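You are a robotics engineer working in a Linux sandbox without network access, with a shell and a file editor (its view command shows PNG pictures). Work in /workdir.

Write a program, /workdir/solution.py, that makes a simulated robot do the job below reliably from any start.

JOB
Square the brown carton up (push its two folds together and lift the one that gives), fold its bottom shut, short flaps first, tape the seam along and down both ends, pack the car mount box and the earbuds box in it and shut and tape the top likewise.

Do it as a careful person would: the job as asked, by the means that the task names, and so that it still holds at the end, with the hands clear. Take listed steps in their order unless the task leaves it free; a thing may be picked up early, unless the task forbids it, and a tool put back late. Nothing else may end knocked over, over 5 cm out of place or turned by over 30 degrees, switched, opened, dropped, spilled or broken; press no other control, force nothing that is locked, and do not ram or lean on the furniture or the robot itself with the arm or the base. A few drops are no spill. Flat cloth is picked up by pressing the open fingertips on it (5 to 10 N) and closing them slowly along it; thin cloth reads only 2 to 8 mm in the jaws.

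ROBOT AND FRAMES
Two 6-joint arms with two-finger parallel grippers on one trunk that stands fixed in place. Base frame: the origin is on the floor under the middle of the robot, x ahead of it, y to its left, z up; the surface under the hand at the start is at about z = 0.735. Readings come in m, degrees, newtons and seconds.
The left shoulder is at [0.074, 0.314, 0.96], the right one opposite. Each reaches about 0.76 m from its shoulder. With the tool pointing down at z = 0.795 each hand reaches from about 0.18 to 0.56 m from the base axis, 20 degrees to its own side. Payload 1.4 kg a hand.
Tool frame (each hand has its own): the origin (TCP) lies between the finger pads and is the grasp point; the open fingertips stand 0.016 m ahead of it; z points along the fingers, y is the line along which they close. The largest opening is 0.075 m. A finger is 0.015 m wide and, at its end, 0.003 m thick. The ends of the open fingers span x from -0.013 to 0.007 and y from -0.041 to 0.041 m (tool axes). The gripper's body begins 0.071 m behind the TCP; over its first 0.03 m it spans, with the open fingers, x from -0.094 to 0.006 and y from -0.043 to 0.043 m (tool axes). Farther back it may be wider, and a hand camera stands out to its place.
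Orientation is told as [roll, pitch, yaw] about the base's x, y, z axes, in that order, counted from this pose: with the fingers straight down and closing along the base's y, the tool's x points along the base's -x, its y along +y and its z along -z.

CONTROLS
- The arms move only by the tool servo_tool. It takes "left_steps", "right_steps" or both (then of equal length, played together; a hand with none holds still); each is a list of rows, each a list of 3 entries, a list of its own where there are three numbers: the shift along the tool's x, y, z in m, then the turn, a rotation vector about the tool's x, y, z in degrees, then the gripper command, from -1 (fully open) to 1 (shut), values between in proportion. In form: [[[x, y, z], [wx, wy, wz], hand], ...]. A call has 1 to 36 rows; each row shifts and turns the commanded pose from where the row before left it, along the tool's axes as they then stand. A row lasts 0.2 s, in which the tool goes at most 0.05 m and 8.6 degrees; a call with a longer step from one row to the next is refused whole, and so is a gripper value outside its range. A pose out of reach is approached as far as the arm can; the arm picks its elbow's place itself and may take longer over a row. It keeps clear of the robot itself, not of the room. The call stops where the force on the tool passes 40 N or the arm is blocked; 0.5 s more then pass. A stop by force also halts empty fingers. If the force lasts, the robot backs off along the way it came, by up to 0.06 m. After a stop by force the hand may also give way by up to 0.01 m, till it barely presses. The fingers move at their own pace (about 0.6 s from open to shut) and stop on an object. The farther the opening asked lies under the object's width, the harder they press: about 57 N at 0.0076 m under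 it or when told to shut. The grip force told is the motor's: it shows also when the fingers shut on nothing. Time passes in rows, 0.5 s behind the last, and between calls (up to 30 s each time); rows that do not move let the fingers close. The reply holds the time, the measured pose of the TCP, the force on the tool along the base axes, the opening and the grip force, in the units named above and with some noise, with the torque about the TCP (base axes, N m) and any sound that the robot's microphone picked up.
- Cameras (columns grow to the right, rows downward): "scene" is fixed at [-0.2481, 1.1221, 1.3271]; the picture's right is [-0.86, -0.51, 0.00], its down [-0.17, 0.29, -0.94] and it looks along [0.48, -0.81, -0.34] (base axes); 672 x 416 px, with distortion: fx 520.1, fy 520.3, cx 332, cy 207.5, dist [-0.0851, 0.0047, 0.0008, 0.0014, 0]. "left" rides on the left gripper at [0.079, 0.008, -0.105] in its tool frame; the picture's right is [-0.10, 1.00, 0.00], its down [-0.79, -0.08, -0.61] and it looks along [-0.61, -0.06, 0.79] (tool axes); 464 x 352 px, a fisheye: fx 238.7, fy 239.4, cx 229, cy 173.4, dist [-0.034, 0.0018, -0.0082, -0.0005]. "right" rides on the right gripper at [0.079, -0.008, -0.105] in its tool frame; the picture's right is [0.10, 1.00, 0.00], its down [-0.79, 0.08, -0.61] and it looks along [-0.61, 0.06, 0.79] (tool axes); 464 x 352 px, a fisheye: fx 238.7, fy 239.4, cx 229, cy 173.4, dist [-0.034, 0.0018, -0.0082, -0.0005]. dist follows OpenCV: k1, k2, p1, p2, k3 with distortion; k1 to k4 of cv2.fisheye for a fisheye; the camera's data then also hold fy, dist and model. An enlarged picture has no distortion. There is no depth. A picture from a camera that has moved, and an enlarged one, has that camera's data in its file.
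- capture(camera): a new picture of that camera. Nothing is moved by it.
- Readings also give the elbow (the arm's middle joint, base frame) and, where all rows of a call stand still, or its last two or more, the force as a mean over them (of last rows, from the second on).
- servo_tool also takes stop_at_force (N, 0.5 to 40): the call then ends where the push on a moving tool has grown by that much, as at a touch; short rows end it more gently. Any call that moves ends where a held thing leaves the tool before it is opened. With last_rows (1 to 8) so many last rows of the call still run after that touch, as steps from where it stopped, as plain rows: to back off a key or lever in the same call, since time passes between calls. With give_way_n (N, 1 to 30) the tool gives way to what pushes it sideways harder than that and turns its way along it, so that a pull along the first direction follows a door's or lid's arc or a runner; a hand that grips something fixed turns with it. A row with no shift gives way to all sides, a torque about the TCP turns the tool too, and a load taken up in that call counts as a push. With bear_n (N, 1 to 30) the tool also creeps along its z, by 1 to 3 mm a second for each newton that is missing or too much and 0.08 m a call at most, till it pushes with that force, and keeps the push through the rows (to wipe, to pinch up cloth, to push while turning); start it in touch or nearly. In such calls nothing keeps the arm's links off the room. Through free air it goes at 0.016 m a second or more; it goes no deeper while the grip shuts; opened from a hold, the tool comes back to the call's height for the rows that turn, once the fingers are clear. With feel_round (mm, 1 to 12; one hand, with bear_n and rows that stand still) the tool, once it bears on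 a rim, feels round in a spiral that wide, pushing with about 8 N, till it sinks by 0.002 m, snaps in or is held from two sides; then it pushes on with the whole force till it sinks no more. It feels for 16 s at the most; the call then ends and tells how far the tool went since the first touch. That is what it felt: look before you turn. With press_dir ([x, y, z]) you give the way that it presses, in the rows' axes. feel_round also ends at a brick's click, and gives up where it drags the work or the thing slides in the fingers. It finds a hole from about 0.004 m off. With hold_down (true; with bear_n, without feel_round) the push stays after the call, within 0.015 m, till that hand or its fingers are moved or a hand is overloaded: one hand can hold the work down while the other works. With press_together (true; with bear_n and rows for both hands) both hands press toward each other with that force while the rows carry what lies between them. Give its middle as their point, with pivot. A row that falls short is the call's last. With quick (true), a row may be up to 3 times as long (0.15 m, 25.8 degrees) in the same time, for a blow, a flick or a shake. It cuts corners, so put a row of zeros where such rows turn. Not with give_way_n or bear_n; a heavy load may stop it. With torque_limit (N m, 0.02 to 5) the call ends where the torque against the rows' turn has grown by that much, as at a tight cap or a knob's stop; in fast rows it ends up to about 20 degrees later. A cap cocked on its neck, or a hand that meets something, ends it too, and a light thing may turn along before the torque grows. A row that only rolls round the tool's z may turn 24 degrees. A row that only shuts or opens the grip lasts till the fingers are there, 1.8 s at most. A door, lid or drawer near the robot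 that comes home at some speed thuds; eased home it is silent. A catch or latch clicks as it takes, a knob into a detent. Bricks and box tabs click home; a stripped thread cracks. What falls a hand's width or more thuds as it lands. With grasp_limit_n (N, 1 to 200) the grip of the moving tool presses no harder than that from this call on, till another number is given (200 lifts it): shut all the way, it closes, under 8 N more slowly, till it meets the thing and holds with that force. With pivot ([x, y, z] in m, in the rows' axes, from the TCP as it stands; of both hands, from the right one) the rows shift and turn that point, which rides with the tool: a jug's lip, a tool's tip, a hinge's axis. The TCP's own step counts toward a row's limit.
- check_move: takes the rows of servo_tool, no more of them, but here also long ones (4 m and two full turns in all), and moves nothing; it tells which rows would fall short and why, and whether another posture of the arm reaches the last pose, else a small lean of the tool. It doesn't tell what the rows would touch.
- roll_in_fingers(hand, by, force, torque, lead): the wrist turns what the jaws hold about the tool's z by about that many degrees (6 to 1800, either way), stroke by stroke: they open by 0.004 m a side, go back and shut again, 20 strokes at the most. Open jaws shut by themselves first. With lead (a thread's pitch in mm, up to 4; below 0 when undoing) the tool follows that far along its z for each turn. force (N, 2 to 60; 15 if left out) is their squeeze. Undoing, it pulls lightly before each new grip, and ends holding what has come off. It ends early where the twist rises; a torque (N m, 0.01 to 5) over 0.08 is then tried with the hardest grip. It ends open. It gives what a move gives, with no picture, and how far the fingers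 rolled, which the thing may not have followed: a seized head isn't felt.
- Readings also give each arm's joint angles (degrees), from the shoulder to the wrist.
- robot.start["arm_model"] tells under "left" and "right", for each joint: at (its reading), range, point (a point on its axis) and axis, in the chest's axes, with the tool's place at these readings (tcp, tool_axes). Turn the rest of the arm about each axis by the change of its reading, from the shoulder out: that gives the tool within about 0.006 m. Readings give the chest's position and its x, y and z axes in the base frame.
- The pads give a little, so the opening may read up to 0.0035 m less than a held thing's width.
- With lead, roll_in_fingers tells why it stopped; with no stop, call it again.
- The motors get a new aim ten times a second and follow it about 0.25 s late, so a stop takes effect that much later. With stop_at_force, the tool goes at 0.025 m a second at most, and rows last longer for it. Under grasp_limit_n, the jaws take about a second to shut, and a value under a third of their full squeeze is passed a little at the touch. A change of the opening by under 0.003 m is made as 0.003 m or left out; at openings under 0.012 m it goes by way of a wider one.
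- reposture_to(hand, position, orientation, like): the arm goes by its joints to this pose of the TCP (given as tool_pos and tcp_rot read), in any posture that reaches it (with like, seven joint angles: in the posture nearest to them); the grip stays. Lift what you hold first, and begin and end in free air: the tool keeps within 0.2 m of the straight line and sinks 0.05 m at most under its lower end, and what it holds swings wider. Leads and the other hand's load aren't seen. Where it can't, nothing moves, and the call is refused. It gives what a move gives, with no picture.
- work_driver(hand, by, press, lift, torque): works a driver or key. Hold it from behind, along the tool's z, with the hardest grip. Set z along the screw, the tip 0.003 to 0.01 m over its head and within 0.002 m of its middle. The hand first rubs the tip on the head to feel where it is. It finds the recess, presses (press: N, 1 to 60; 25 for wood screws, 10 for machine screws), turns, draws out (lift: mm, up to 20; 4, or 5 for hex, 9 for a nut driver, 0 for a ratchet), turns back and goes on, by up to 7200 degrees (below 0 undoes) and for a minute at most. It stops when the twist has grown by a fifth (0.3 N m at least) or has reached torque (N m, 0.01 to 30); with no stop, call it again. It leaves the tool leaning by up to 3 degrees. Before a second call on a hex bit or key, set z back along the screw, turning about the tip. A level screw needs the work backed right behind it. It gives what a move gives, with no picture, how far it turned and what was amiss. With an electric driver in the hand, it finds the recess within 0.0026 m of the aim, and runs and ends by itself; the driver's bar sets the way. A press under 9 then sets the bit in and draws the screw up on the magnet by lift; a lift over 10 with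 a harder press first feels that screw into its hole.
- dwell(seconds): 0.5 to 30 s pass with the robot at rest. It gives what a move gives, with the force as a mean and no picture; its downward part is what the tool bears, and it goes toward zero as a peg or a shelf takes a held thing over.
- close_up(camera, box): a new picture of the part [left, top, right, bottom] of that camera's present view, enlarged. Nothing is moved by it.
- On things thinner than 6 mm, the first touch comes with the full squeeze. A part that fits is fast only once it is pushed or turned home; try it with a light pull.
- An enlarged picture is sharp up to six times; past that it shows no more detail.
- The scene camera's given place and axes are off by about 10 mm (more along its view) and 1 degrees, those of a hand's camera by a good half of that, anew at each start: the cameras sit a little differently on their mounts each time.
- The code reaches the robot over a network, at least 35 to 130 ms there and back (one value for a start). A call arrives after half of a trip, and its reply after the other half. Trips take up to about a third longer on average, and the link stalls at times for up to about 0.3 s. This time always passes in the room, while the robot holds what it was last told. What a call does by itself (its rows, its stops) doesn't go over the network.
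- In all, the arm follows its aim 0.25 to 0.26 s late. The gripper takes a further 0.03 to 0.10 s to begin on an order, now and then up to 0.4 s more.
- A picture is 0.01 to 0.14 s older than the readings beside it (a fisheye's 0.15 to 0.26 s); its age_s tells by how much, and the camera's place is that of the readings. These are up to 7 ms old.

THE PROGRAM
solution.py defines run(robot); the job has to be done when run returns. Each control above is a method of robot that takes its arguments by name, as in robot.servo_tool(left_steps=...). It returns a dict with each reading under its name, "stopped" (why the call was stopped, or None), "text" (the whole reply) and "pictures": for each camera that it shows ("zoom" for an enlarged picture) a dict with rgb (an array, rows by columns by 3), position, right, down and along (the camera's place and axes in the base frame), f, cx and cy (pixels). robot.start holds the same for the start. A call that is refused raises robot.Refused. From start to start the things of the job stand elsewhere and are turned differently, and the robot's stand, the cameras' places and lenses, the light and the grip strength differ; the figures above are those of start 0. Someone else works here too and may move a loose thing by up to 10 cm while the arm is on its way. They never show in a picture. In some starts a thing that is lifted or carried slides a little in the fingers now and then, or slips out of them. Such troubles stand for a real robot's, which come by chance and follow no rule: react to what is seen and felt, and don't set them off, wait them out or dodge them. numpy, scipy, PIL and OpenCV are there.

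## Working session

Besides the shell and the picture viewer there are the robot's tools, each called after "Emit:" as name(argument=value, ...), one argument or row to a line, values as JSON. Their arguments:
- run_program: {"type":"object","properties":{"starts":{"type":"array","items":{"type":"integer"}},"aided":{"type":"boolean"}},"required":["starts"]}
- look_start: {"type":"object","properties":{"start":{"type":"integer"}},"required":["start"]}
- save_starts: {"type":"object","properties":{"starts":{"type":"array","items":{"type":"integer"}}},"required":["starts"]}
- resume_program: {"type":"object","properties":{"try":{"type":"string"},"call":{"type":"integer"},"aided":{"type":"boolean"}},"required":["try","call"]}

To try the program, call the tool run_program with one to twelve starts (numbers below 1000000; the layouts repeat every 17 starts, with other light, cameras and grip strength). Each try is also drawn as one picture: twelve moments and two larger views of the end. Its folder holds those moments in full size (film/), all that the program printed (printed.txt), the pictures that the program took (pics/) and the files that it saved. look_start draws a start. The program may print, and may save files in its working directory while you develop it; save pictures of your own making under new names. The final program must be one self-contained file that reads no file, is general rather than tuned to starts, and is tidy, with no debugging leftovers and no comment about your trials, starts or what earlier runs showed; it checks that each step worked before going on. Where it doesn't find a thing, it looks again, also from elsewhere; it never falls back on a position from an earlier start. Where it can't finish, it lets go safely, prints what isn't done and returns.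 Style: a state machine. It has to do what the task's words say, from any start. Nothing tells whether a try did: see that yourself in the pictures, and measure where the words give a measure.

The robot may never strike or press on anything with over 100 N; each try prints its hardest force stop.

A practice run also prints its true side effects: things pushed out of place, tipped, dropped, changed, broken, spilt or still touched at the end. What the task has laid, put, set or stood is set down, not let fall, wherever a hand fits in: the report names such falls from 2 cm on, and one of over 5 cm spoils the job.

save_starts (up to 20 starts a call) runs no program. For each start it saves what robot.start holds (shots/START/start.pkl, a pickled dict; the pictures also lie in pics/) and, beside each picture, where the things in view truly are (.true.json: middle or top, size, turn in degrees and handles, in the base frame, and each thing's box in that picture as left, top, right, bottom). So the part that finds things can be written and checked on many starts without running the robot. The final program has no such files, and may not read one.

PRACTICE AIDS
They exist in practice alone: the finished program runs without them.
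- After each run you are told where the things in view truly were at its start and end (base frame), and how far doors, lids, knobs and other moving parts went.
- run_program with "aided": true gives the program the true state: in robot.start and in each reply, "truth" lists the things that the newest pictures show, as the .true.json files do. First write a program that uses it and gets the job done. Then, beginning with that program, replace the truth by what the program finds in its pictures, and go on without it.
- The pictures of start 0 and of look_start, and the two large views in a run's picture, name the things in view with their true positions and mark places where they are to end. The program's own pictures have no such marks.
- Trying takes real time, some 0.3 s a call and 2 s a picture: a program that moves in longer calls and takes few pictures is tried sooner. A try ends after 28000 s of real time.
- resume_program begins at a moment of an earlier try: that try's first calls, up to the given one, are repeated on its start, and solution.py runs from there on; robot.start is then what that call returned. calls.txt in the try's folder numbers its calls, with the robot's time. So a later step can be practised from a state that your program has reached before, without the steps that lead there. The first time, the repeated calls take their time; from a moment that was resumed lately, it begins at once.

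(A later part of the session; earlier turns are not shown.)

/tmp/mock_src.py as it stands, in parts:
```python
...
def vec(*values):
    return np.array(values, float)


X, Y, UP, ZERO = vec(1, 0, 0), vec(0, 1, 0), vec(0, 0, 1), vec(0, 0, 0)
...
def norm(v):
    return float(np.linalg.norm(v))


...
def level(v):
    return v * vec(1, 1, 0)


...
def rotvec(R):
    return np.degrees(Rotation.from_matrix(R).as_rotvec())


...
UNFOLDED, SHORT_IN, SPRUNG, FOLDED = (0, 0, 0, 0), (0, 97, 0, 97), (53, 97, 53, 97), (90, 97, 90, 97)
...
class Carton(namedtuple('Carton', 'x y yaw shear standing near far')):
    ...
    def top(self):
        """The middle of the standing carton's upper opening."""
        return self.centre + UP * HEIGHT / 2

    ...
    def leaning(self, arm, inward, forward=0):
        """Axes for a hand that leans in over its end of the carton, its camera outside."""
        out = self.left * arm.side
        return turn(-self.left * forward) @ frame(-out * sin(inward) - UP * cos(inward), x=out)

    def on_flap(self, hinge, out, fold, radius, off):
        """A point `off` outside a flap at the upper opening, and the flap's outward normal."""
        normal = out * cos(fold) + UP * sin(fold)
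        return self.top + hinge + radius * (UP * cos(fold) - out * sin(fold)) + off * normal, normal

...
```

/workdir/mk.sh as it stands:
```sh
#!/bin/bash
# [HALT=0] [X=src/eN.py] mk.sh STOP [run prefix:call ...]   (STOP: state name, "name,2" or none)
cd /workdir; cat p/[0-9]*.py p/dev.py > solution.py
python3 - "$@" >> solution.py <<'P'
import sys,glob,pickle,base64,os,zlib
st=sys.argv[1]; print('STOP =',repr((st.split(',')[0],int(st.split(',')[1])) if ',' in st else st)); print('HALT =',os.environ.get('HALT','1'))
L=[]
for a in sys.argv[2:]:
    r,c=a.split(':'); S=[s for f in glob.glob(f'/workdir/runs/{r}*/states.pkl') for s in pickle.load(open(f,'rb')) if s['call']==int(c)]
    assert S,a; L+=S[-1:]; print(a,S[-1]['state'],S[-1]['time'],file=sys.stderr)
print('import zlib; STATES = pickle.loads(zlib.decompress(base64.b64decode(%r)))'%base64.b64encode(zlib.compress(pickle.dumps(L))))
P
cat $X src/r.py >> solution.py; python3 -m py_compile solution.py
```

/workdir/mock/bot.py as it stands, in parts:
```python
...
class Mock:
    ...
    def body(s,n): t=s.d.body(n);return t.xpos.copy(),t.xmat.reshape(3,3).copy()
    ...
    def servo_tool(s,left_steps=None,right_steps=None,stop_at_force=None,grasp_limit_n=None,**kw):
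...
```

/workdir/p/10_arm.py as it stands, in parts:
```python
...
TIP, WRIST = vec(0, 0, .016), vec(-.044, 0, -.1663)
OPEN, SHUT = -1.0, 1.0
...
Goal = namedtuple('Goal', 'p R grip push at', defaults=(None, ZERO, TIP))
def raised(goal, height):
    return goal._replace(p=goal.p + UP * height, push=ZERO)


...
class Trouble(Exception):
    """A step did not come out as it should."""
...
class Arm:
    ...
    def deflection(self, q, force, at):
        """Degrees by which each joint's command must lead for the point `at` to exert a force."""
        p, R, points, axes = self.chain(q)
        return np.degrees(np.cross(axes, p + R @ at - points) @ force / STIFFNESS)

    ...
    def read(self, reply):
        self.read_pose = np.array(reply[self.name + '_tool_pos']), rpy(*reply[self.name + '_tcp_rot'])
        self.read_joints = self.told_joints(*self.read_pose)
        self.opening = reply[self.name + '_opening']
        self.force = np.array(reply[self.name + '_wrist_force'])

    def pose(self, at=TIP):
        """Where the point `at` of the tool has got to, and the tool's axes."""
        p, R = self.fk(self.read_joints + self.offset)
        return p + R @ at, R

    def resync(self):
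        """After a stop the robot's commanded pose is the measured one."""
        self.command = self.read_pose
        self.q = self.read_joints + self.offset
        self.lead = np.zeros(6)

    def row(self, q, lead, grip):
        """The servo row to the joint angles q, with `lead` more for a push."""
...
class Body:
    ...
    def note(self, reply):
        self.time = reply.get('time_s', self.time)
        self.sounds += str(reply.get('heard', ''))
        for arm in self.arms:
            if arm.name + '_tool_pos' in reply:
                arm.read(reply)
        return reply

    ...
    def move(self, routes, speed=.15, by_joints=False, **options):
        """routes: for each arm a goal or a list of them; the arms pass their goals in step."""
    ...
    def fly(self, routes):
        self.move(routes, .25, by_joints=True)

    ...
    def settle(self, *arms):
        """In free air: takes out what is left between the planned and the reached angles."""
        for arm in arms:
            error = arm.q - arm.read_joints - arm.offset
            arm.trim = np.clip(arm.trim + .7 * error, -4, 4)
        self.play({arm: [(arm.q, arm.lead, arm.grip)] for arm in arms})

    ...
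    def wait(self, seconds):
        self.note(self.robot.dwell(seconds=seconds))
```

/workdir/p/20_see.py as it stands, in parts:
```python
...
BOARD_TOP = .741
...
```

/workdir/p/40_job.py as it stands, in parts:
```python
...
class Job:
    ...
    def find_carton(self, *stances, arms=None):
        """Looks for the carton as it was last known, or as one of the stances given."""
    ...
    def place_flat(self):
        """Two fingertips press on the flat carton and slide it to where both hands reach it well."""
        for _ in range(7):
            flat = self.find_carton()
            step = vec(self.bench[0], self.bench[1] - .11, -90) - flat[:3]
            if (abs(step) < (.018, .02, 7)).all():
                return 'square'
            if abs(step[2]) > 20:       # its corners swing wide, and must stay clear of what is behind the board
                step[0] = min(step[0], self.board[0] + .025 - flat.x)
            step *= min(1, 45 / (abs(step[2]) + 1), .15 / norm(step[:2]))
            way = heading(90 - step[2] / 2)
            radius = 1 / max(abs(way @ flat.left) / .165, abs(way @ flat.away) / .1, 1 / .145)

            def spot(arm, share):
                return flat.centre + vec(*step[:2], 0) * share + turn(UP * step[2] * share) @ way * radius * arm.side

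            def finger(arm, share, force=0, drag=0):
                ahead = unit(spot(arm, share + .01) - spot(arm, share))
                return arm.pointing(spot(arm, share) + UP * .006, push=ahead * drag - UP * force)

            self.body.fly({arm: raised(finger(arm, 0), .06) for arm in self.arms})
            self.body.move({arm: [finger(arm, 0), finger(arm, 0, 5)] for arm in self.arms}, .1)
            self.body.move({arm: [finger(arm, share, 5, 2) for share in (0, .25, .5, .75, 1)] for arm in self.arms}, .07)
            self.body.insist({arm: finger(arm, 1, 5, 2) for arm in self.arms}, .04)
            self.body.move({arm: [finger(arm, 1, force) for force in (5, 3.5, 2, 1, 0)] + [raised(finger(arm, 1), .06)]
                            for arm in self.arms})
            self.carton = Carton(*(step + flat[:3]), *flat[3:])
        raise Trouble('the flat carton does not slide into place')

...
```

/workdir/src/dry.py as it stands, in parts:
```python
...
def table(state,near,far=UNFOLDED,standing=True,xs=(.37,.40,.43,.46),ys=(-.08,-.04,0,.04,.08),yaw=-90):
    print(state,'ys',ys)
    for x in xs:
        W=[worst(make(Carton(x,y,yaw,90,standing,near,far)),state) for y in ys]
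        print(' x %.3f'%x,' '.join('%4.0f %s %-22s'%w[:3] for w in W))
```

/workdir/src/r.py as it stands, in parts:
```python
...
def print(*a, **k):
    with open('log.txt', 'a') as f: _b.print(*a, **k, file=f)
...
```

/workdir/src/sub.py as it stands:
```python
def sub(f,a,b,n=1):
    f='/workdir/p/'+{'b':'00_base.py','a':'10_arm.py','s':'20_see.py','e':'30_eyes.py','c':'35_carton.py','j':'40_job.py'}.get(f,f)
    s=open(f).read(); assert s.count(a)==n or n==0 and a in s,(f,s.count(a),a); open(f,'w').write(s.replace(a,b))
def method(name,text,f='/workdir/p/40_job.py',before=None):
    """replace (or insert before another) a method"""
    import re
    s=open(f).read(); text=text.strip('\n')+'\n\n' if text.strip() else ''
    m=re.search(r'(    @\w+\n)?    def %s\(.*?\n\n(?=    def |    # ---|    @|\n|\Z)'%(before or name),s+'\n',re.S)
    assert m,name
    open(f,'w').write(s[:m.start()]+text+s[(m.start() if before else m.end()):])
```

Emit:
resume_program(
  try="051_start3",
  call=117,
  aided=true,
)

```text
start 3: the program ran to its end; ended at 243 s after 31 calls; force stops 0; side effects: carton back bottom is still touched; carton front bottom is still touched; picture: runs/058_start3/film.png
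truly, at the start (base frame, m): brown carton middle [0.328, -0.148, 0.743], turned -90.0 degrees; car mount box middle [0.257, 0.044, 0.765], turned -131.0 degrees; brown carton inside top [0.284, -0.148, 0.819], turned -90.0 degrees; earbuds box middle [0.46, 0.151, 0.757], turned 121.0 degrees; brown carton back wall middle [0.329, -0.298, 0.752], turned to 178.0 degrees (shut 90.0, open 0.0); packing board middle [0.378, -0.223, 0.738], turned -90.0 degrees; brown carton back bottom flap middle [0.24, -0.298, 0.752], turned to 0.0 degrees (shut 90.0, open 0.0); brown carton back top flap middle [0.417, -0.297, 0.752], turned to 0.0 degrees (shut 90.0, open 0.0); brown carton left wall middle [0.328, -0.113, 0.749], turned to 2.0 degrees (shut 90.0, open 0.0); brown carton front bottom flap middle [0.24, -0.148, 0.743], turned to 0.0 degrees (shut 90.0, open 0.0); brown carton front top flap middle [0.417, -0.148, 0.743], turned to 0.0 degrees (shut 90.0, open 0.0); brown carton left bottom flap middle [0.243, -0.113, 0.749], turned to 0.0 degrees (shut 90.0, open 0.0); brown carton left top flap middle [0.413, -0.112, 0.749], turned to 0.0 degrees (shut 90.0, open 0.0); short pink lead middle [0.419, 0.588, 0.737]; narrow pink plug middle [0.502, 0.569, 0.739], turned -90.0 degrees; short blue lead middle [0.419, 0.673, 0.737]
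truly, at the end (base frame, m): brown carton middle [0.381, -0.059, 0.867], turned -89.0 degrees; car mount box middle [0.243, 0.14, 0.765], turned -30.0 degrees; brown carton inside top [0.459, -0.059, 0.911], turned -89.0 degrees; earbuds box middle [0.462, 0.219, 0.757], turned 86.0 degrees; brown carton front bottom flap middle [0.393, -0.059, 0.955], turned to 15.9 degrees (shut 90.0, open 0.0); brown carton right bottom flap middle [0.461, -0.135, 0.912], turned to 91.5 degrees (shut 90.0, open 0.0); brown carton back bottom flap middle [0.497, -0.065, 0.916], turned to 90.4 degrees (shut 90.0, open 0.0); brown carton left bottom flap middle [0.456, 0.012, 0.913], turned to 90.9 degrees (shut 90.0, open 0.0); brown carton back wall middle [0.535, -0.064, 0.866], turned to 92.5 degrees (shut 90.0, open 0.0); brown carton right wall middle [0.459, -0.174, 0.866], turned to 87.5 degrees (shut 90.0, open 0.0); brown carton left wall middle [0.457, 0.05, 0.866], turned to 87.5 degrees (shut 90.0, open 0.0); brown carton back top flap middle [0.525, -0.064, 0.778], turned to 13.3 degrees (shut 90.0, open 0.0); brown carton right top flap middle [0.458, -0.174, 0.782], turned to 0.0 degrees (shut 90.0, open 0.0); brown carton front top flap middle [0.378, -0.059, 0.779], turned to -3.0 degrees (shut 90.0, open 0.0); brown carton left top flap middle [0.456, 0.05, 0.782], turned to -0.0 degrees (shut 90.0, open 0.0); packing board middle [0.379, -0.222, 0.738], turned -90.0 degrees
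truly, parts that move: brown carton back wall turns from 90 (shut) to 0 (open) degrees: 178 at the start, 90.8 to 178 on the way, 92.5 at the end; brown carton back bottom flap turns from 90 (shut) to 0 (open) degrees: 0 at the start, -1.4 to 90.4 on the way, 90.4 at the end; brown carton back top flap turns from 90 (shut) to 0 (open) degrees: 0 at the start, 0 to 13.3 on the way, 13.3 at the end; brown carton left wall turns from 90 (shut) to 0 (open) degrees: 2 at the start, 2 to 89.2 on the way, 87.5 at the end; brown carton front bottom flap turns from 90 (shut) to 0 (open) degrees: 0 at the start, -1.4 to 15.9 on the way, 15.9 at the end; brown carton front top flap turns from 90 (shut) to 0 (open) degrees: 0 at the start, -3 to 3.3 on the way, -3 at the end; brown carton left bottom flap turns from 90 (shut) to 0 (open) degrees: 0 at the start, 0 to 91.1 on the way, 90.9 at the end; brown carton left top flap turns from 90 (shut) to 0 (open) degrees: 0 at the start, 0 to 0 on the way, -0 at the end
```

```bash
cd /workdir; cat runs/058_start3/log.txt; ls runs/058_start3/pics | tail -3
```

```text
carton (np.float64(0.4383430843986405), np.float64(-0.058123713396108105), np.float64(-85.9145379776347), np.float64(92.34142063453137)) [ 0.438 -0.058  0.918]
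start c [ 0.439 -0.059  0.867] top [ 0.  0. -1.] yaw -86 {'kb': -1, 'kt': 2, 'fb': -1, 'ft': 2, 'lb': 91, 'rb': 92}  l tip [ 0.339 -0.082  0.91 ] err [ 1. -2.  0.] F [-2.  3.  1.] r tip [ 0.548 -0.081  0.977] err [ 1. -1. -1.] F [4. 1. 1.]
R0 c [ 0.439 -0.059  0.867] top [ 0.  0. -1.] yaw -86 {'kb': 6, 'kt': 2, 'fb': -1, 'ft': 2, 'lb': 91, 'rb': 92}  l tip [ 0.36  -0.082  0.913] err [ 1. -3.  3.] F [-4.  4. -0.] r tip [ 0.522 -0.082  0.982] err [0. 1. 4.] F [6. 0. 2.]
R15 c [ 0.441 -0.06   0.87 ] top [ 0.03  0.   -1.  ] yaw -89 {'kb': 11, 'kt': 2, 'fb': -1, 'lb': 91, 'rb': 92}  l tip [ 0.361 -0.081  0.914] err [ 2. -3.  4.] F [-4.  0.  1.] r tip [ 0.509 -0.083  0.984] err [ 3. -0.  7.] F [7. 1. 3.]
R30 c [ 0.441 -0.06   0.869] top [ 0.02  0.   -1.  ] yaw -89 {'kb': 24, 'kt': 2, 'fb': -1, 'lb': 91, 'rb': 92}  l tip [ 0.362 -0.081  0.914] err [ 2. -2.  4.] F [-5.  2. -0.] r tip [ 0.493 -0.086  0.977] err [ 2. -2.  5.] F [8. 1. 3.]
R45 c [ 0.44  -0.062  0.867] top [-0.  0. -1.] yaw -89 {'kb': 37, 'kt': 2, 'fb': -1, 'ft': 3, 'lb': 91, 'rb': 92}  l tip [ 0.362 -0.081  0.914] err [ 3. -2.  4.] F [-6.  1.  0.] r tip [ 0.48  -0.09   0.966] err [ 2. -4.  2.] F [ 7. -0.  4.]
R60 c [ 0.44  -0.062  0.867] top [ 0.  0. -1.] yaw -89 {'kb': 60, 'kt': 1, 'fb': -1, 'ft': 3, 'lb': 91, 'rb': 92}  l tip [ 0.362 -0.081  0.914] err [ 3. -3.  4.] F [-6.  1.  0.] r tip [ 0.466 -0.091  0.949] err [-2. -5. -3.] F [8. 2. 5.]
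R75 c [ 0.44  -0.063  0.867] top [ 0.  0. -1.] yaw -89 {'kb': 90, 'kt': 1, 'fb': -1, 'ft': 3, 'lb': 91, 'rb': 92}  l tip [ 0.361 -0.082  0.914] err [ 2. -3.  4.] F [-1.  0. -0.] r tip [ 0.458 -0.092  0.922] err [ -2.  -5. -17.] F [-2. -0.  5.]
R90 c [ 0.441 -0.062  0.867] top [-0. -0. -1.] yaw -89 {'kb': 90, 'kt': 2, 'fb': -1, 'ft': 3, 'lb': 91, 'rb': 92}  l tip [ 0.357 -0.084  0.912] err [-2. -5.  2.] F [ 0.  2. -0.] r tip [ 0.461 -0.093  0.921] err [ 4. -6. -2.] F [-3. -2. 12.]
L0 c [ 0.441 -0.062  0.867] top [ 0.  0. -1.] yaw -89 {'kb': 90, 'kt': 2, 'fb': 1, 'ft': 3, 'lb': 91, 'rb': 92}  l tip [ 0.362 -0.034  0.982] err [ 7. -0.  4.] F [-1.  0. -1.] r tip [ 0.46  -0.093  0.921] err [ 3. -6. -2.] F [-2. -1. 12.]
L15 c [ 0.444 -0.062  0.867] top [ 0. -0. -1.] yaw -89 {'kb': 90, 'kt': 4, 'fb': 7, 'lb': 91, 'rb': 92}  l tip [ 0.373 -0.033  0.981] err [ 2. -1.  4.] F [-6.  2. -3.] r tip [ 0.464 -0.092  0.921] err [ 7. -6. -2.] F [-2. -1. 10.]
L30 c [ 0.449 -0.062  0.867] top [-0. -0. -1.] yaw -89 {'kb': 90, 'kt': 8, 'fb': 11, 'ft': -2, 'lb': 91, 'rb': 92}  l tip [ 0.383 -0.033  0.975] err [-3. -1.  2.] F [-6.  1.  1.] r tip [ 0.468 -0.092  0.92 ] err [11. -5. -3.] F [-2. -0.  9.]
L45 c [ 0.456 -0.062  0.867] top [-0.01 -0.   -1.  ] yaw -89 {'kb': 90, 'kt': 12, 'fb': 11, 'ft': -2, 'lb': 91, 'rb': 92}  l tip [ 0.388 -0.032  0.96 ] err [-11.  -2.  -4.] F [-9.  1.  3.] r tip [ 0.474 -0.092  0.92 ] err [17. -5. -3.] F [-0.  0.  9.]
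L60 c [ 0.458 -0.062  0.866] top [-0.01 -0.   -1.  ] yaw -89 {'kb': 90, 'kt': 13, 'fb': 16, 'ft': -3, 'lb': 91, 'rb': 92}  l tip [ 0.391 -0.031  0.949] err [-18.  -1.  -3.] F [-9.  1.  6.] r tip [ 0.476 -0.092  0.919] err [19. -5. -4.] F [1. 1. 8.]
== fold_long_flaps t=243 call 148
174_scene.png
175_zoom.json
175_zoom.png
```

```bash
cd /workdir; cat > /tmp/ed.py <<'E'
exec(open('/workdir/src/sub.py').read())
method('fold_long_flaps','''
    def fold_long_flaps(self):
        """The right hand draws the far flap down while the left one braces the carton, and then
        holds the carton by that flap while the left one pushes the near flap down."""
        carton, left, right = self.carton, self.left, self.right

        def hinge(arm):
            return -carton.away * arm.side * .0765, -carton.away * arm.side

        def finger(arm, fold, press=0, off=.005):
            p, normal = carton.on_flap(*hinge(arm), fold, np.interp(fold, (0, 20, 40, 90), (.058, .062, .07, .06)), off)
            forward = np.interp(fold, (0, 90), (22, 8) if arm is right else (-10, 0))
            return Goal(p + carton.left * arm.side * .025, carton.leaning(arm, 45, forward), SHUT,
                        -normal * press * np.interp(fold, (0, 10, 60, 90), (2, 5, 5.5, 9.5)))

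        def arc(arm):
            return [finger(arm, 0, off=.012)] + [finger(arm, fold, 1) for fold in (0, 10, 20, 30, 45, 60, 75, 90)]

        def brace(push, off=.004):
            p = carton.on_flap(*hinge(left), 0, -.008, off)[0]
            return Goal(p - carton.left * .015, carton.leaning(left, 38, 32), SHUT, -level(push))

        def is_down(arm):
            return arm.pose()[0][2] < carton.top[2] + .016

        self.body.fly({left: raised(brace(ZERO, .045), .1), right: raised(finger(right, 0, off=.035), .04)})
        self.body.move({left: brace(ZERO, .025), right: finger(right, 0, off=.03)})
        self.body.settle(left, right)
        self.body.move({left: [brace(goal.push) for goal in arc(right)], right: arc(right)}, .05)
        away = [brace(ZERO, .03), raised(brace(ZERO, .045), .1)]
        if is_down(right):
            self.body.move({left: [brace(ZERO, .03), finger(left, 0, off=.035)]})
            hold = finger(right, 90, 1.1)
            self.body.move({left: arc(left), right: [hold._replace(push=hold.push - level(goal.push)) for goal in arc(left)]}, .05)
            self.body.wait(8)
            away = [finger(left, 70, off=.01), raised(finger(left, 50, off=.035), .05)]
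        self.body.move({left: away, right: [finger(right, 70, off=.01), raised(finger(right, 50, off=.035), .05)]}, .1)
        folds = itertools.product((53, 10), (97,), (53, 10), (97,))
        if self.find_carton(*[carton._replace(near=near) for near in folds]).near != SPRUNG:
            raise Trouble('the long flaps do not go down')
        return 'tape' if self.gun_home is not None else 'turn_gun'
''')
E
python3 /tmp/ed.py; python3 - <<'E'
exec(open('/workdir/src/dry.py').read())
table('fold_long_flaps',SHORT_IN,xs=(.39,.42,.445,.47))
table('fold_long_flaps',SHORT_IN,FOLDED,xs=(.39,.42,.445,.47))
E
./mk.sh spin 051_start3:117 051_start7:98 055_start0:84 055_start7:96 056_start12:128
```

```text
fold_long_flaps ys (-0.08, -0.04, 0, 0.04, 0.08)
 x 0.390   31 r fold_long_flaps:448      29 l fold_long_flaps:448      26 l fold_long_flaps:448      21 l fold_long_flaps:448      14 l fold_long_flaps:448   
 x 0.420   26 l fold_long_flaps:448      25 l fold_long_flaps:448      22 l fold_long_flaps:448      17 l fold_long_flaps:448      12 l fold_long_flaps:448   
 x 0.445   21 l fold_long_flaps:448      21 l fold_long_flaps:448      18 l fold_long_flaps:448      14 l fold_long_flaps:448       8 r fold_long_flaps:437   
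 x 0.470   13 l fold_long_flaps:448      15 l fold_long_flaps:448      13 r fold_long_flaps:437      -2 r fold_long_flaps:437     -21 r fold_long_flaps:437   
fold_long_flaps ys (-0.08, -0.04, 0, 0.04, 0.08)
 x 0.390   11 l fold_long_flaps:443      11 l fold_long_flaps:443      11 l fold_long_flaps:443      11 l fold_long_flaps:443      11 l fold_long_flaps:443   
 x 0.420   22 l fold_long_flaps:443      22 l fold_long_flaps:443      22 l fold_long_flaps:443      22 l fold_long_flaps:443      19 l fold_long_flaps:443   
 x 0.445   35 l fold_long_flaps:443      35 l fold_long_flaps:443      35 l fold_long_flaps:443      29 l fold_long_flaps:443      23 l fold_long_flaps:443   
 x 0.470   35 l fold_long_flaps:448      34 l fold_long_flaps:448      32 l fold_long_flaps:448      28 l fold_long_flaps:448      20 r fold_long_flaps:437   051_start3:117 fold_long_flaps 222.1
051_start7:98 fold_long_flaps 195.9
055_start0:84 fold_long_flaps 175.1
055_start7:96 fold_long_flaps 195.1
056_start12:128 fold_long_flaps 240.9
```

Emit:
resume_program(
  try="051_start3",
  call=117,
  aided=true,
)

```text
start 3: the program ran to its end; ended at 250 s after 11 calls; force stops 0; side effects: none; picture: runs/059_start3/film.png
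truly, at the start (base frame, m): brown carton middle [0.328, -0.148, 0.743], turned -90.0 degrees; car mount box middle [0.257, 0.044, 0.765], turned -131.0 degrees; brown carton inside top [0.284, -0.148, 0.819], turned -90.0 degrees; earbuds box middle [0.46, 0.151, 0.757], turned 121.0 degrees; brown carton back wall middle [0.329, -0.298, 0.752], turned to 178.0 degrees (shut 90.0, open 0.0); packing board middle [0.378, -0.223, 0.738], turned -90.0 degrees; brown carton back bottom flap middle [0.24, -0.298, 0.752], turned to 0.0 degrees (shut 90.0, open 0.0); brown carton back top flap middle [0.417, -0.297, 0.752], turned to 0.0 degrees (shut 90.0, open 0.0); brown carton left wall middle [0.328, -0.113, 0.749], turned to 2.0 degrees (shut 90.0, open 0.0); brown carton front bottom flap middle [0.24, -0.148, 0.743], turned to 0.0 degrees (shut 90.0, open 0.0); brown carton front top flap middle [0.417, -0.148, 0.743], turned to 0.0 degrees (shut 90.0, open 0.0); brown carton left bottom flap middle [0.243, -0.113, 0.749], turned to 0.0 degrees (shut 90.0, open 0.0); brown carton left top flap middle [0.413, -0.112, 0.749], turned to 0.0 degrees (shut 90.0, open 0.0); short pink lead middle [0.419, 0.588, 0.737]; narrow pink plug middle [0.502, 0.569, 0.739], turned -90.0 degrees; short blue lead middle [0.419, 0.673, 0.737]
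truly, at the end (base frame, m): brown carton middle [0.368, -0.059, 0.867], turned -94.0 degrees; car mount box middle [0.243, 0.14, 0.765], turned -30.0 degrees; earbuds box middle [0.462, 0.219, 0.757], turned 86.0 degrees; brown carton front bottom flap middle [0.399, -0.061, 0.941], turned to 52.6 degrees (shut 90.0, open 0.0); brown carton right bottom flap middle [0.44, -0.14, 0.913], turned to 91.3 degrees (shut 90.0, open 0.0); brown carton back bottom flap middle [0.509, -0.073, 0.954], turned to 19.3 degrees (shut 90.0, open 0.0); brown carton right wall middle [0.437, -0.178, 0.867], turned to 88.7 degrees (shut 90.0, open 0.0); brown carton left bottom flap middle [0.45, 0.007, 0.914], turned to 90.8 degrees (shut 90.0, open 0.0); brown carton left wall middle [0.453, 0.045, 0.867], turned to 88.7 degrees (shut 90.0, open 0.0); brown carton back wall middle [0.521, -0.074, 0.867], turned to 91.3 degrees (shut 90.0, open 0.0); brown carton right top flap middle [0.437, -0.178, 0.783], turned to 0.0 degrees (shut 90.0, open 0.0); brown carton front top flap middle [0.369, -0.059, 0.779], turned to 1.5 degrees (shut 90.0, open 0.0); brown carton left top flap middle [0.453, 0.045, 0.783], turned to -0.0 degrees (shut 90.0, open 0.0); brown carton back top flap middle [0.521, -0.074, 0.779], turned to 0.1 degrees (shut 90.0, open 0.0); packing board middle [0.379, -0.222, 0.738], turned -90.0 degrees
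truly, parts that move: brown carton back wall turns from 90 (shut) to 0 (open) degrees: 178 at the start, 90.9 to 178 on the way, 91.3 at the end; brown carton back bottom flap turns from 90 (shut) to 0 (open) degrees: 0 at the start, -1.4 to 37.5 on the way, 19.3 at the end; brown carton back top flap turns from 90 (shut) to 0 (open) degrees: 0 at the start, -2.3 to 1.6 on the way, 0.1 at the end; brown carton left wall turns from 90 (shut) to 0 (open) degrees: 2 at the start, 2 to 89.1 on the way, 88.7 at the end; brown carton front bottom flap turns from 90 (shut) to 0 (open) degrees: 0 at the start, -1.4 to 90.4 on the way, 52.6 at the end; brown carton front top flap turns from 90 (shut) to 0 (open) degrees: 0 at the start, 0 to 9.8 on the way, 1.5 at the end; brown carton left bottom flap turns from 90 (shut) to 0 (open) degrees: 0 at the start, 0 to 91.4 on the way, 90.8 at the end; brown carton left top flap turns from 90 (shut) to 0 (open) degrees: 0 at the start, 0 to 0 on the way, -0 at the end
```

```bash
cd /workdir; cat runs/059_start3/log.txt; cat runs/059_start3/trace.txt | cut -c1-170
```

```text
== fold_long_flaps t=222 call 117
  see #128 q=0.66 (0.443 -0.065 yaw -94 sh 91 UP (10, 97, 53, 97)) 4.0s TRUE [ 0.445 -0.067  0.867] yaw -94 top [-0.  0. -1.] wall 89 {'kb': 19, 'fb': 53, 'ft': 2, 'lb': 91, 'rb': 91}
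TROUBLE t=250 call 128 the long flaps do not go down
#118 t=224 fold_long_flaps:1262 l n=7 p [ 0.319 -0.084  1.013] rpy [  39.  -32. -109.] err [ 0. -2.  3.] rot [-0. -0. -0.] F [-0.  0.  2.] o 0.000
#118 t=224 fold_long_flaps:1262 r n=7 p [ 0.553 -0.076  1.016] rpy [-30. -41. 115.] err [ 2. -1.  0.] rot [-0. -0.  0.] F [-8. -1. -4.] o 0.000
#119 t=226 fold_long_flaps:1263 l n=4 p [ 0.34  -0.083  0.913] rpy [  39.  -32. -109.] err [ 2. -3.  3.] rot [-1. -0. -0.] F [ 0. -0.  1.] o 0.000
#119 t=226 fold_long_flaps:1263 r n=4 p [ 0.547 -0.075  0.978] rpy [-30. -41. 116.] err [1. 1. 2.] rot [ 0. -0.  0.] F [8. 0. 3.] o 0.000
#120 t=227 fold_long_flaps:1264 l n=1 p [ 0.339 -0.083  0.911] rpy [  39.  -32. -109.] err [ 0. -2.  1.] rot [-0. -0. -0.] F [-0.  1.  0.] o 0.000
#120 t=227 fold_long_flaps:1264 r n=1 p [ 0.547 -0.075  0.977] rpy [-30. -41. 115.] err [0. 1. 1.] rot [ 0. -0.  0.] F [6. 1. 1.] o 0.000
#121 t=231 fold_long_flaps:1265 l n=18 p [ 0.353 -0.083  0.909] rpy [  37.  -32. -108.] err [-6. -4. -1.] rot [ 0.  1. -1.] F [-1.  1.  2.] o 0.000
#121 t=231 fold_long_flaps:1265 r n=18 p [ 0.496 -0.089  0.932] rpy [-23. -40. 109.] err [39. -7.  9.] rot [ -2. -10.  -1.] F [ 2. -0.  9.] o 0.000
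#122 t=233 fold_long_flaps:1268 l n=7 p [ 0.325 -0.043  0.977] rpy [-14. -44. -76.] err [-1. -2.  1.] rot [-0. -0.  0.] F [-1.  1. -0.] o 0.000
#123 t=237 fold_long_flaps:1270 l n=18 p [ 0.412 -0.039  0.919] rpy [ -2. -45. -85.] err [-8. -5. -4.] rot [ 0.  2. -0.] F [ 2.  0. 14.] o 0.000
#123 t=237 fold_long_flaps:1270 r n=18 p [ 0.496 -0.089  0.932] rpy [-22. -40. 108.] err [39. -7.  9.] rot [-2. -9. -2.] F [ 5.  1. 10.] o 0.000
#125 t=248 fold_long_flaps:1273 l n=7 p [ 0.388 -0.039  1.041] rpy [ -6. -45. -82.] err [-2. -3.  3.] rot [-1. -0. -0.] F [-3.  1. -3.] o 0.000
#125 t=248 fold_long_flaps:1273 r n=7 p [ 0.488 -0.083  1.036] rpy [-19. -43. 107.] err [ 1. -3. -3.] rot [-0.  0. -0.] F [-5. -1. -3.] o 0.000
#126 t=250 find_carton:878 l n=6 p [0.292 0.193 1.131] rpy [  0. -32. -60.] err [-1. -1. -0.] rot [ 0. -0. -0.] F [ 5. -3.  3.] o 0.075
#126 t=250 find_carton:878 r n=6 p [ 0.33  -0.249  1.134] rpy [ -0. -24.  60.] err [ 2. -0.  1.] rot [-0. -0. -0.] F [4. 1. 2.] o 0.075
```

```bash
cd /workdir; cat > /tmp/ed.py <<'E'
exec(open('/workdir/src/sub.py').read())
method('insist','''
    def insist(self, stages, speed, most=.035):
        """Goes through stages of goals, and at each pushes on, level, by what the hands fall short."""
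        extra = {arm: ZERO for arm in stages[0]}
        for goals in stages:
            for _ in range(3):
                self.move({arm: goal._replace(p=goal.p + extra[arm]) for arm, goal in goals.items()}, speed)
                misses = {arm: level(goal.p - arm.pose(goal.at)[0]) for arm, goal in goals.items()}
                extra = {arm: np.clip(extra[arm] + .8 * miss, -most, most) for arm, miss in misses.items()}
                if max(map(norm, misses.values())) < .006:
                    break
''',f='/workdir/p/10_arm.py')
sub('j',"self.body.insist({arm: finger(arm, 1, 5, 2) for arm in self.arms}, .04)","self.body.insist([{arm: finger(arm, 1, 5, 2) for arm in self.arms}], .04)")
method('fold_long_flaps','''
    def fold_long_flaps(self):
        """The right hand draws the far flap down while the left one braces the carton, and then
        holds the carton by that flap while the left one pushes the near flap down."""
        carton, left, right = self.carton, self.left, self.right

        def hinge(arm):
            return -carton.away * arm.side * .0765, -carton.away * arm.side

        def finger(arm, fold, force=0, off=.005):
            p, normal = carton.on_flap(*hinge(arm), fold, np.interp(fold, (0, 40, 90), (.059, .064, .06)), off)
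            forward = np.interp(fold, (0, 90), (22, 8) if arm is right else (-10, 0))
            return Goal(p + carton.left * arm.side * .022, carton.leaning(arm, 45, forward), SHUT, -normal * force)

        def brace(push, off=.004):
            p = carton.on_flap(*hinge(left), 0, -.008, off)[0]
            return Goal(p - carton.left * .03, carton.leaning(left, 38, 32), SHUT, -level(push))

        def anchor(push):
            return finger(right, 90)._replace(push=-UP * 10.5 - level(push))

        def fold(arm, other, hold):
            def stage(*flap):
                return {arm: finger(arm, *flap), other: hold(finger(arm, *flap).push)}

            self.body.move(stage(0, 1), .06)
            self.body.insist([stage(angle, 6) for angle in (18, 36, 54)], .05)
            self.body.move({hand: [stage(72, 7)[hand], stage(90, 9.5)[hand]] for hand in self.arms}, .05)
            miss = arm.pose()[0] - finger(arm, 90).p
            return miss[2] < .008 and norm(miss) < .025

        self.body.fly({left: raised(brace(ZERO, .045), .1), right: raised(finger(right, 0, off=.035), .04)})
        self.body.move({left: brace(ZERO, .025), right: finger(right, 0, off=.03)})
        self.body.settle(left, right)
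        away = [brace(ZERO, .03), raised(brace(ZERO, .045), .1)]
        if fold(right, left, brace):
            self.body.move({left: [brace(ZERO, .03), finger(left, 0, off=.035)]})
            if fold(left, right, anchor):
                self.body.wait(8)
            away = [finger(left, 70, off=.01), raised(finger(left, 50, off=.035), .05)]
        self.body.move({left: away, right: [finger(right, 70, off=.01), raised(finger(right, 50, off=.035), .05)]}, .1)
        folds = itertools.product((53, 10), (97,), (53, 10), (97,))
        if self.find_carton(*[carton._replace(near=near) for near in folds]).near != SPRUNG:
            raise Trouble('the long flaps do not go down')
        return 'tape' if self.gun_home is not None else 'turn_gun'
''')
E
python3 /tmp/ed.py; ./mk.sh spin 051_start3:117 051_start7:98 055_start0:84 055_start7:96 056_start12:128
```

```text
051_start3:117 fold_long_flaps 222.1
051_start7:98 fold_long_flaps 195.9
055_start0:84 fold_long_flaps 175.1
055_start7:96 fold_long_flaps 195.1
056_start12:128 fold_long_flaps 240.9
```

Emit:
resume_program(
  try="051_start3",
  call=117,
  aided=true,
)

```text
start 3: the program ran to its end; ended at 242 s after 15 calls; force stops 0; side effects: carton back bottom is still touched; carton front bottom is still touched; picture: runs/060_start3/film.png
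truly, at the start (base frame, m): brown carton middle [0.328, -0.148, 0.743], turned -90.0 degrees; car mount box middle [0.257, 0.044, 0.765], turned -131.0 degrees; brown carton inside top [0.284, -0.148, 0.819], turned -90.0 degrees; earbuds box middle [0.46, 0.151, 0.757], turned 121.0 degrees; brown carton back wall middle [0.329, -0.298, 0.752], turned to 178.0 degrees (shut 90.0, open 0.0); packing board middle [0.378, -0.223, 0.738], turned -90.0 degrees; brown carton back bottom flap middle [0.24, -0.298, 0.752], turned to 0.0 degrees (shut 90.0, open 0.0); brown carton back top flap middle [0.417, -0.297, 0.752], turned to 0.0 degrees (shut 90.0, open 0.0); brown carton left wall middle [0.328, -0.113, 0.749], turned to 2.0 degrees (shut 90.0, open 0.0); brown carton front bottom flap middle [0.24, -0.148, 0.743], turned to 0.0 degrees (shut 90.0, open 0.0); brown carton front top flap middle [0.417, -0.148, 0.743], turned to 0.0 degrees (shut 90.0, open 0.0); brown carton left bottom flap middle [0.243, -0.113, 0.749], turned to 0.0 degrees (shut 90.0, open 0.0); brown carton left top flap middle [0.413, -0.112, 0.749], turned to 0.0 degrees (shut 90.0, open 0.0); short pink lead middle [0.419, 0.588, 0.737]; narrow pink plug middle [0.502, 0.569, 0.739], turned -90.0 degrees; short blue lead middle [0.419, 0.673, 0.737]
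truly, at the end (base frame, m): brown carton middle [0.364, -0.058, 0.868], turned -88.0 degrees; car mount box middle [0.243, 0.14, 0.765], turned -30.0 degrees; brown carton inside top [0.441, -0.055, 0.912], turned -88.0 degrees; earbuds box middle [0.462, 0.219, 0.757], turned 86.0 degrees; brown carton back bottom flap middle [0.482, -0.06, 0.931], turned to 69.4 degrees (shut 90.0, open 0.0); brown carton front bottom flap middle [0.37, -0.057, 0.956], turned to 9.8 degrees (shut 90.0, open 0.0); brown carton right bottom flap middle [0.445, -0.132, 0.913], turned to 91.5 degrees (shut 90.0, open 0.0); brown carton back wall middle [0.517, -0.059, 0.867], turned to 92.6 degrees (shut 90.0, open 0.0); brown carton left bottom flap middle [0.437, 0.015, 0.914], turned to 90.9 degrees (shut 90.0, open 0.0); brown carton right wall middle [0.445, -0.17, 0.867], turned to 87.4 degrees (shut 90.0, open 0.0); brown carton left wall middle [0.437, 0.054, 0.867], turned to 87.4 degrees (shut 90.0, open 0.0); brown carton back top flap middle [0.515, -0.059, 0.779], turned to 3.8 degrees (shut 90.0, open 0.0); brown carton right top flap middle [0.444, -0.17, 0.783], turned to 0.0 degrees (shut 90.0, open 0.0); brown carton front top flap middle [0.364, -0.058, 0.779], turned to -0.0 degrees (shut 90.0, open 0.0); brown carton left top flap middle [0.437, 0.054, 0.783], turned to -0.0 degrees (shut 90.0, open 0.0); packing board middle [0.379, -0.222, 0.738], turned -90.0 degrees
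truly, parts that move: brown carton back wall turns from 90 (shut) to 0 (open) degrees: 178 at the start, 92.2 to 178 on the way, 92.6 at the end; brown carton back bottom flap turns from 90 (shut) to 0 (open) degrees: 0 at the start, -1.4 to 90.3 on the way, 69.4 at the end; brown carton back top flap turns from 90 (shut) to 0 (open) degrees: 0 at the start, -0.9 to 3.8 on the way, 3.8 at the end; brown carton left wall turns from 90 (shut) to 0 (open) degrees: 2 at the start, 2 to 87.8 on the way, 87.4 at the end; brown carton front bottom flap turns from 90 (shut) to 0 (open) degrees: 0 at the start, -1.4 to 9.8 on the way, 9.8 at the end; brown carton front top flap turns from 90 (shut) to 0 (open) degrees: 0 at the start, -0.9 to 5 on the way, -0 at the end; brown carton left bottom flap turns from 90 (shut) to 0 (open) degrees: 0 at the start, 0 to 91.1 on the way, 90.9 at the end; brown carton left top flap turns from 90 (shut) to 0 (open) degrees: 0 at the start, 0 to 0 on the way, -0 at the end
```

```bash
cd /workdir; cat runs/060_start3/log.txt; cat runs/060_start3/trace.txt | cut -c1-170 | grep -v find_carton
```

```text
== fold_long_flaps t=222 call 117
STOPPED 241.6 stopped in row 2 (right hand): the arm was blocked (hand on something outside); the commanded pose is now the measured one
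TROUBLE t=242 call 132 stopped in row 2 (right hand): the arm was blocked (hand on something outside); the commanded pose is now the measured one
#118 t=224 fold_long_flaps:1267 l n=7 p [ 0.32  -0.099  1.013] rpy [  39.  -32. -109.] err [ 0. -2.  3.] rot [-0. -1. -0.] F [-0.  0.  2.] o 0.000
#118 t=224 fold_long_flaps:1267 r n=7 p [ 0.552 -0.073  1.015] rpy [-29. -41. 114.] err [ 1. -1. -2.] rot [-0.  1. -0.] F [-7. -1. -4.] o 0.000
#119 t=226 fold_long_flaps:1268 l n=4 p [ 0.341 -0.098  0.912] rpy [  39.  -32. -109.] err [ 2. -3.  2.] rot [-0. -0. -0.] F [-0.  1.  1.] o 0.000
#119 t=226 fold_long_flaps:1268 r n=4 p [ 0.547 -0.074  0.978] rpy [-30. -41. 115.] err [ 1. -1.  1.] rot [ 0. -0.  0.] F [4. 0. 2.] o 0.000
#120 t=227 fold_long_flaps:1269 l n=1 p [ 0.339 -0.096  0.907] rpy [  38.  -31. -109.] err [ 0. -0. -3.] rot [ 0.  0. -0.] F [ 1. -2.  2.] o 0.000
#120 t=227 fold_long_flaps:1269 r n=1 p [ 0.546 -0.072  0.977] rpy [-30. -41. 115.] err [-0.  1.  0.] rot [0. 0. 0.] F [6. 2. 2.] o 0.000
#121 t=228 fold:1261 r n=3 p [ 0.522 -0.073  0.982] rpy [-31. -41. 116.] err [1. 2. 5.] rot [ 1. -1.  0.] F [9. 0. 3.] o 0.000
#121 t=228 fold:1261 l n=3 p [ 0.36  -0.096  0.912] rpy [  39.  -32. -109.] err [-0. -2.  2.] rot [-0. -1.  0.] F [-2.  2. -0.] o 0.000
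#122 t=229 fold:1262 r n=2 p [ 0.492 -0.078  0.975] rpy [-23. -43. 110.] err [-10.  -2.  -3.] rot [-0.  3.  0.] F [1. 1. 0.] o 0.000
#122 t=229 fold:1262 l n=2 p [ 0.363 -0.094  0.913] rpy [  40.  -31. -108.] err [ 3. -0.  3.] rot [-0. -1.  1.] F [-6. -1.  1.] o 0.000
#123 t=230 fold:1262 r n=1 p [ 0.496 -0.076  0.972] rpy [-21. -43. 109.] err [-14.  -2.  -6.] rot [-0.  4.  0.] F [-2. -0. -0.] o 0.000
#123 t=230 fold:1262 l n=1 p [ 0.365 -0.093  0.913] rpy [  40.  -31. -108.] err [7. 1. 3.] rot [-0. -2.  1.] F [-3. -1. -0.] o 0.000
#124 t=231 fold:1262 r n=1 p [ 0.497 -0.076  0.972] rpy [-20. -43. 109.] err [-18.  -3.  -6.] rot [-1.  4.  0.] F [-0. -1.  0.] o 0.000
#124 t=231 fold:1262 l n=1 p [ 0.364 -0.092  0.913] rpy [  41.  -31. -108.] err [10.  2.  3.] rot [ 0. -2.  2.] F [-2. -2. -0.] o 0.000
#125 t=232 fold:1262 r n=2 p [ 0.488 -0.077  0.968] rpy [-18. -43. 106.] err [-12.  -3.  -4.] rot [-1.  3. -0.] F [ 4. -0.  4.] o 0.000
#125 t=232 fold:1262 l n=2 p [ 0.361 -0.093  0.913] rpy [  41.  -31. -108.] err [10.  3.  3.] rot [-0. -2.  2.] F [-1. -2.  1.] o 0.000
#126 t=233 fold:1262 r n=3 p [ 0.485 -0.077  0.967] rpy [-21. -43. 108.] err [ 3. -2.  8.] rot [-0. -1. -1.] F [7. 0. 7.] o 0.000
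#126 t=233 fold:1262 l n=3 p [ 0.359 -0.094  0.913] rpy [  40.  -31. -108.] err [8. 3. 3.] rot [-0. -2.  2.] F [ 0. -2.  0.] o 0.000
#127 t=234 fold:1262 r n=2 p [ 0.48  -0.077  0.965] rpy [-23. -42. 110.] err [12. -1.  6.] rot [-0. -3. -1.] F [10.  0.  6.] o 0.000
#127 t=234 fold:1262 l n=2 p [ 0.358 -0.094  0.912] rpy [  40.  -31. -108.] err [7. 2. 2.] rot [-0. -1.  2.] F [-1. -1. -0.] o 0.000
#128 t=235 fold:1262 r n=1 p [ 0.473 -0.078  0.962] rpy [-23. -42. 110.] err [14. -1.  3.] rot [-0. -3. -1.] F [9. 1. 4.] o 0.000
#128 t=235 fold:1262 l n=1 p [ 0.356 -0.095  0.911] rpy [  39.  -32. -108.] err [3. 1. 1.] rot [-0. -1.  1.] F [-3. -0. -0.] o 0.000
#129 t=237 fold:1263 l n=4 p [ 0.355 -0.095  0.908] rpy [  38.  -32. -109.] err [-5. -1. -2.] rot [-0.  0. -0.] F [-1.  2. -1.] o 0.000
#129 t=237 fold:1263 r n=4 p [ 0.472 -0.083  0.921] rpy [-16. -42. 105.] err [15. -4. -2.] rot [-2. -4. -1.] F [-2.  0.  8.] o 0.000
#130 t=239 fold_long_flaps:1272 l n=7 p [ 0.328 -0.046  0.977] rpy [-13. -45. -76.] err [ 2. -2. -0.] rot [-1. -1.  0.] F [-0. -0. -1.] o 0.000
#131 t=240 fold:1261 l n=3 p [ 0.354 -0.044  0.977] rpy [-14. -45. -76.] err [-1. -2.  0.] rot [-0. -0. -0.] F [-7.  2. -3.] o 0.000
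#131 t=240 fold:1261 r n=3 p [ 0.47  -0.081  0.92 ] rpy [-16. -42. 104.] err [13. -2. -3.] rot [-2. -4. -1.] F [-0. -0. 12.] o 0.000
#132 t=242 fold:1262 l n=2 p [ 0.366 -0.044  0.975] rpy [-14. -44. -76.] err [-9. -4. -3.] rot [-0.  2. -0.] F [-1. -0.  1.] o 0.000
#132 t=242 fold:1262 r n=2 p [ 0.491 -0.074  0.933] rpy [-24. -43. 111.] err [34.  5. 10.] rot [ 1. -9. -0.] F [1. 0. 2.] o 0.000
```

```bash
cd /workdir; tail -3 runs/060_start3/calls.txt | cut -c1-700; grep -l "blocked" runs/*/calls.txt runs/*/printed.txt runs/*/log.txt 2>/dev/null; ls runs/060_start3
```

```text
130 238.8 s servo_tool
131 240.0 s servo_tool
132 241.6 s servo_tool
runs/010_start0/printed.txt
runs/037_start0/printed.txt
runs/044_start0/printed.txt
runs/048_start0/printed.txt
runs/055_start12/log.txt
runs/055_start7/log.txt
runs/060_start3/log.txt
calls.txt
film
film.png
log.txt
pics
printed.txt
shots.pkl
solution.py
states.pkl
trace.txt
```

```bash
cd /workdir; cat > /tmp/x1.py <<'E'

def experiment(job):
    b=job.body; r=job.right; carton=job.carton
    R=carton.leaning(r,45,8); p=vec(.43,-.33,BOARD_TOP)
    def raw(rows,tag):
        p0,R0=r.command
        rep=b.note(b.robot.servo_tool(right_steps=[[(R0.T@d).tolist(),[0,0,0],1] for d in rows]))
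        r.command=p0+sum(rows),R0
        print(tag,'stopped',rep['stopped'],'lead mm',((r.command[0]-r.read_pose[0])*1000).round(),'rot',rotvec(R0@r.read_pose[1].T).round(),'F',r.force)
        if rep['stopped']: r.resync()
    def again():
        b.move({r:Goal(p+UP*.02,R,SHUT)},.2); b.move({r:Goal(p,R,SHUT,-UP)},.05)
    b.fly({r:Goal(p+UP*.1,R,SHUT)})
    for step,n in ((.005,36),(.015,12),(.035,5)):
        again(); raw([-UP*step]*n,'down %g'%step); r.resync()
    def ff(push,n,tag):
        q=r.q; l0=r.lead; l1=r.deflection(q,push,TIP); cmds=[]
        rows=[]
        for s in np.arange(1,n+1)/n: rows.append(r.row(q,l0+(l1-l0)*s,SHUT)); cmds.append(r.command)
        p0=r.read_pose
        rep=b.note(b.robot.servo_tool(right_steps=rows))
        print(tag,rep['stopped'],'F',r.force,'leads',[(round(norm(c[0]-p0[0])*1000),round(norm(rotvec(c[1]@p0[1].T)))) for c in cmds],'q',l1.round())
        if rep['stopped']: r.resync()
    again(); ff(-UP*26,26,'ff slow')
    again(); ff(-UP*26,9,'ff fast')
    again(); ff(-UP*10,5,'ff 10'); ff(-UP*10-X*6,2,'side fast'); ff(-UP*10+X*6,12,'side slow'); ff(-UP*10-X*6,4,'side fast')
    b.move({r:Goal(p+UP*.05,R,SHUT)},.2)
E
X=/tmp/x1.py ./mk.sh spin 051_start3:117
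```

```text
051_start3:117 fold_long_flaps 222.1
```

Emit:
resume_program(
  try="051_start3",
  call=117,
)

```text
start 3: the program ran to its end; ended at 265 s after 23 calls; force stops 3, the hardest at 47 N; side effects: none; picture: runs/061_start3/film.png
truly, at the start (base frame, m): brown carton middle [0.328, -0.148, 0.743], turned -90.0 degrees; car mount box middle [0.257, 0.044, 0.765], turned -131.0 degrees; brown carton inside top [0.284, -0.148, 0.819], turned -90.0 degrees; earbuds box middle [0.46, 0.151, 0.757], turned 121.0 degrees; brown carton back wall middle [0.329, -0.298, 0.752], turned to 178.0 degrees (shut 90.0, open 0.0); packing board middle [0.378, -0.223, 0.738], turned -90.0 degrees; brown carton back bottom flap middle [0.24, -0.298, 0.752], turned to 0.0 degrees (shut 90.0, open 0.0); brown carton back top flap middle [0.417, -0.297, 0.752], turned to 0.0 degrees (shut 90.0, open 0.0); brown carton left wall middle [0.328, -0.113, 0.749], turned to 2.0 degrees (shut 90.0, open 0.0); brown carton front bottom flap middle [0.24, -0.148, 0.743], turned to 0.0 degrees (shut 90.0, open 0.0); brown carton front top flap middle [0.417, -0.148, 0.743], turned to 0.0 degrees (shut 90.0, open 0.0); brown carton left bottom flap middle [0.243, -0.113, 0.749], turned to 0.0 degrees (shut 90.0, open 0.0); brown carton left top flap middle [0.413, -0.112, 0.749], turned to 0.0 degrees (shut 90.0, open 0.0); short pink lead middle [0.419, 0.588, 0.737]; narrow pink plug middle [0.502, 0.569, 0.739], turned -90.0 degrees; short blue lead middle [0.419, 0.673, 0.737]
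truly, at the end (base frame, m): brown carton middle [0.362, -0.061, 0.867], turned -86.0 degrees; car mount box middle [0.243, 0.14, 0.765], turned -30.0 degrees; brown carton inside top [0.438, -0.056, 0.912], turned -86.0 degrees; earbuds box middle [0.462, 0.219, 0.757], turned 86.0 degrees; packing board middle [0.379, -0.222, 0.738], turned -90.0 degrees; brown carton right top flap middle [0.446, -0.17, 0.783], turned to 0.0 degrees (shut 90.0, open 0.0); brown carton right wall middle [0.446, -0.17, 0.867], turned to 87.6 degrees (shut 90.0, open 0.0); brown carton front bottom flap middle [0.361, -0.061, 0.956], turned to -1.4 degrees (shut 90.0, open 0.0); brown carton left bottom flap middle [0.432, 0.015, 0.914], turned to 91.1 degrees (shut 90.0, open 0.0); red tape gun middle [0.373, -0.575, 0.77], turned 10.0 degrees; brown carton left wall middle [0.432, 0.053, 0.867], turned to 87.6 degrees (shut 90.0, open 0.0); brown carton right bottom flap middle [0.445, -0.132, 0.913], turned to 91.6 degrees (shut 90.0, open 0.0); brown carton back bottom flap middle [0.516, -0.057, 0.956], turned to -1.4 degrees (shut 90.0, open 0.0); brown carton front top flap middle [0.363, -0.061, 0.779], turned to 1.6 degrees (shut 90.0, open 0.0); brown carton back top flap middle [0.514, -0.057, 0.779], turned to 1.6 degrees (shut 90.0, open 0.0); brown carton back wall middle [0.515, -0.057, 0.867], turned to 92.4 degrees (shut 90.0, open 0.0)
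truly, parts that move: brown carton back wall turns from 90 (shut) to 0 (open) degrees: 178 at the start, 92.4 to 178 on the way, 92.4 at the end; brown carton back bottom flap turns from 90 (shut) to 0 (open) degrees: 0 at the start, -1.4 to 0 on the way, -1.4 at the end; brown carton back top flap turns from 90 (shut) to 0 (open) degrees: 0 at the start, 0 to 1.6 on the way, 1.6 at the end; brown carton left wall turns from 90 (shut) to 0 (open) degrees: 2 at the start, 2 to 87.6 on the way, 87.6 at the end; brown carton front bottom flap turns from 90 (shut) to 0 (open) degrees: 0 at the start, -1.4 to 0 on the way, -1.4 at the end; brown carton front top flap turns from 90 (shut) to 0 (open) degrees: 0 at the start, 0 to 1.6 on the way, 1.6 at the end; brown carton left bottom flap turns from 90 (shut) to 0 (open) degrees: 0 at the start, 0 to 91.1 on the way, 91.1 at the end; brown carton left top flap turns from 90 (shut) to 0 (open) degrees: 0 at the start, 0 to 0 on the way, -0 at the end
```

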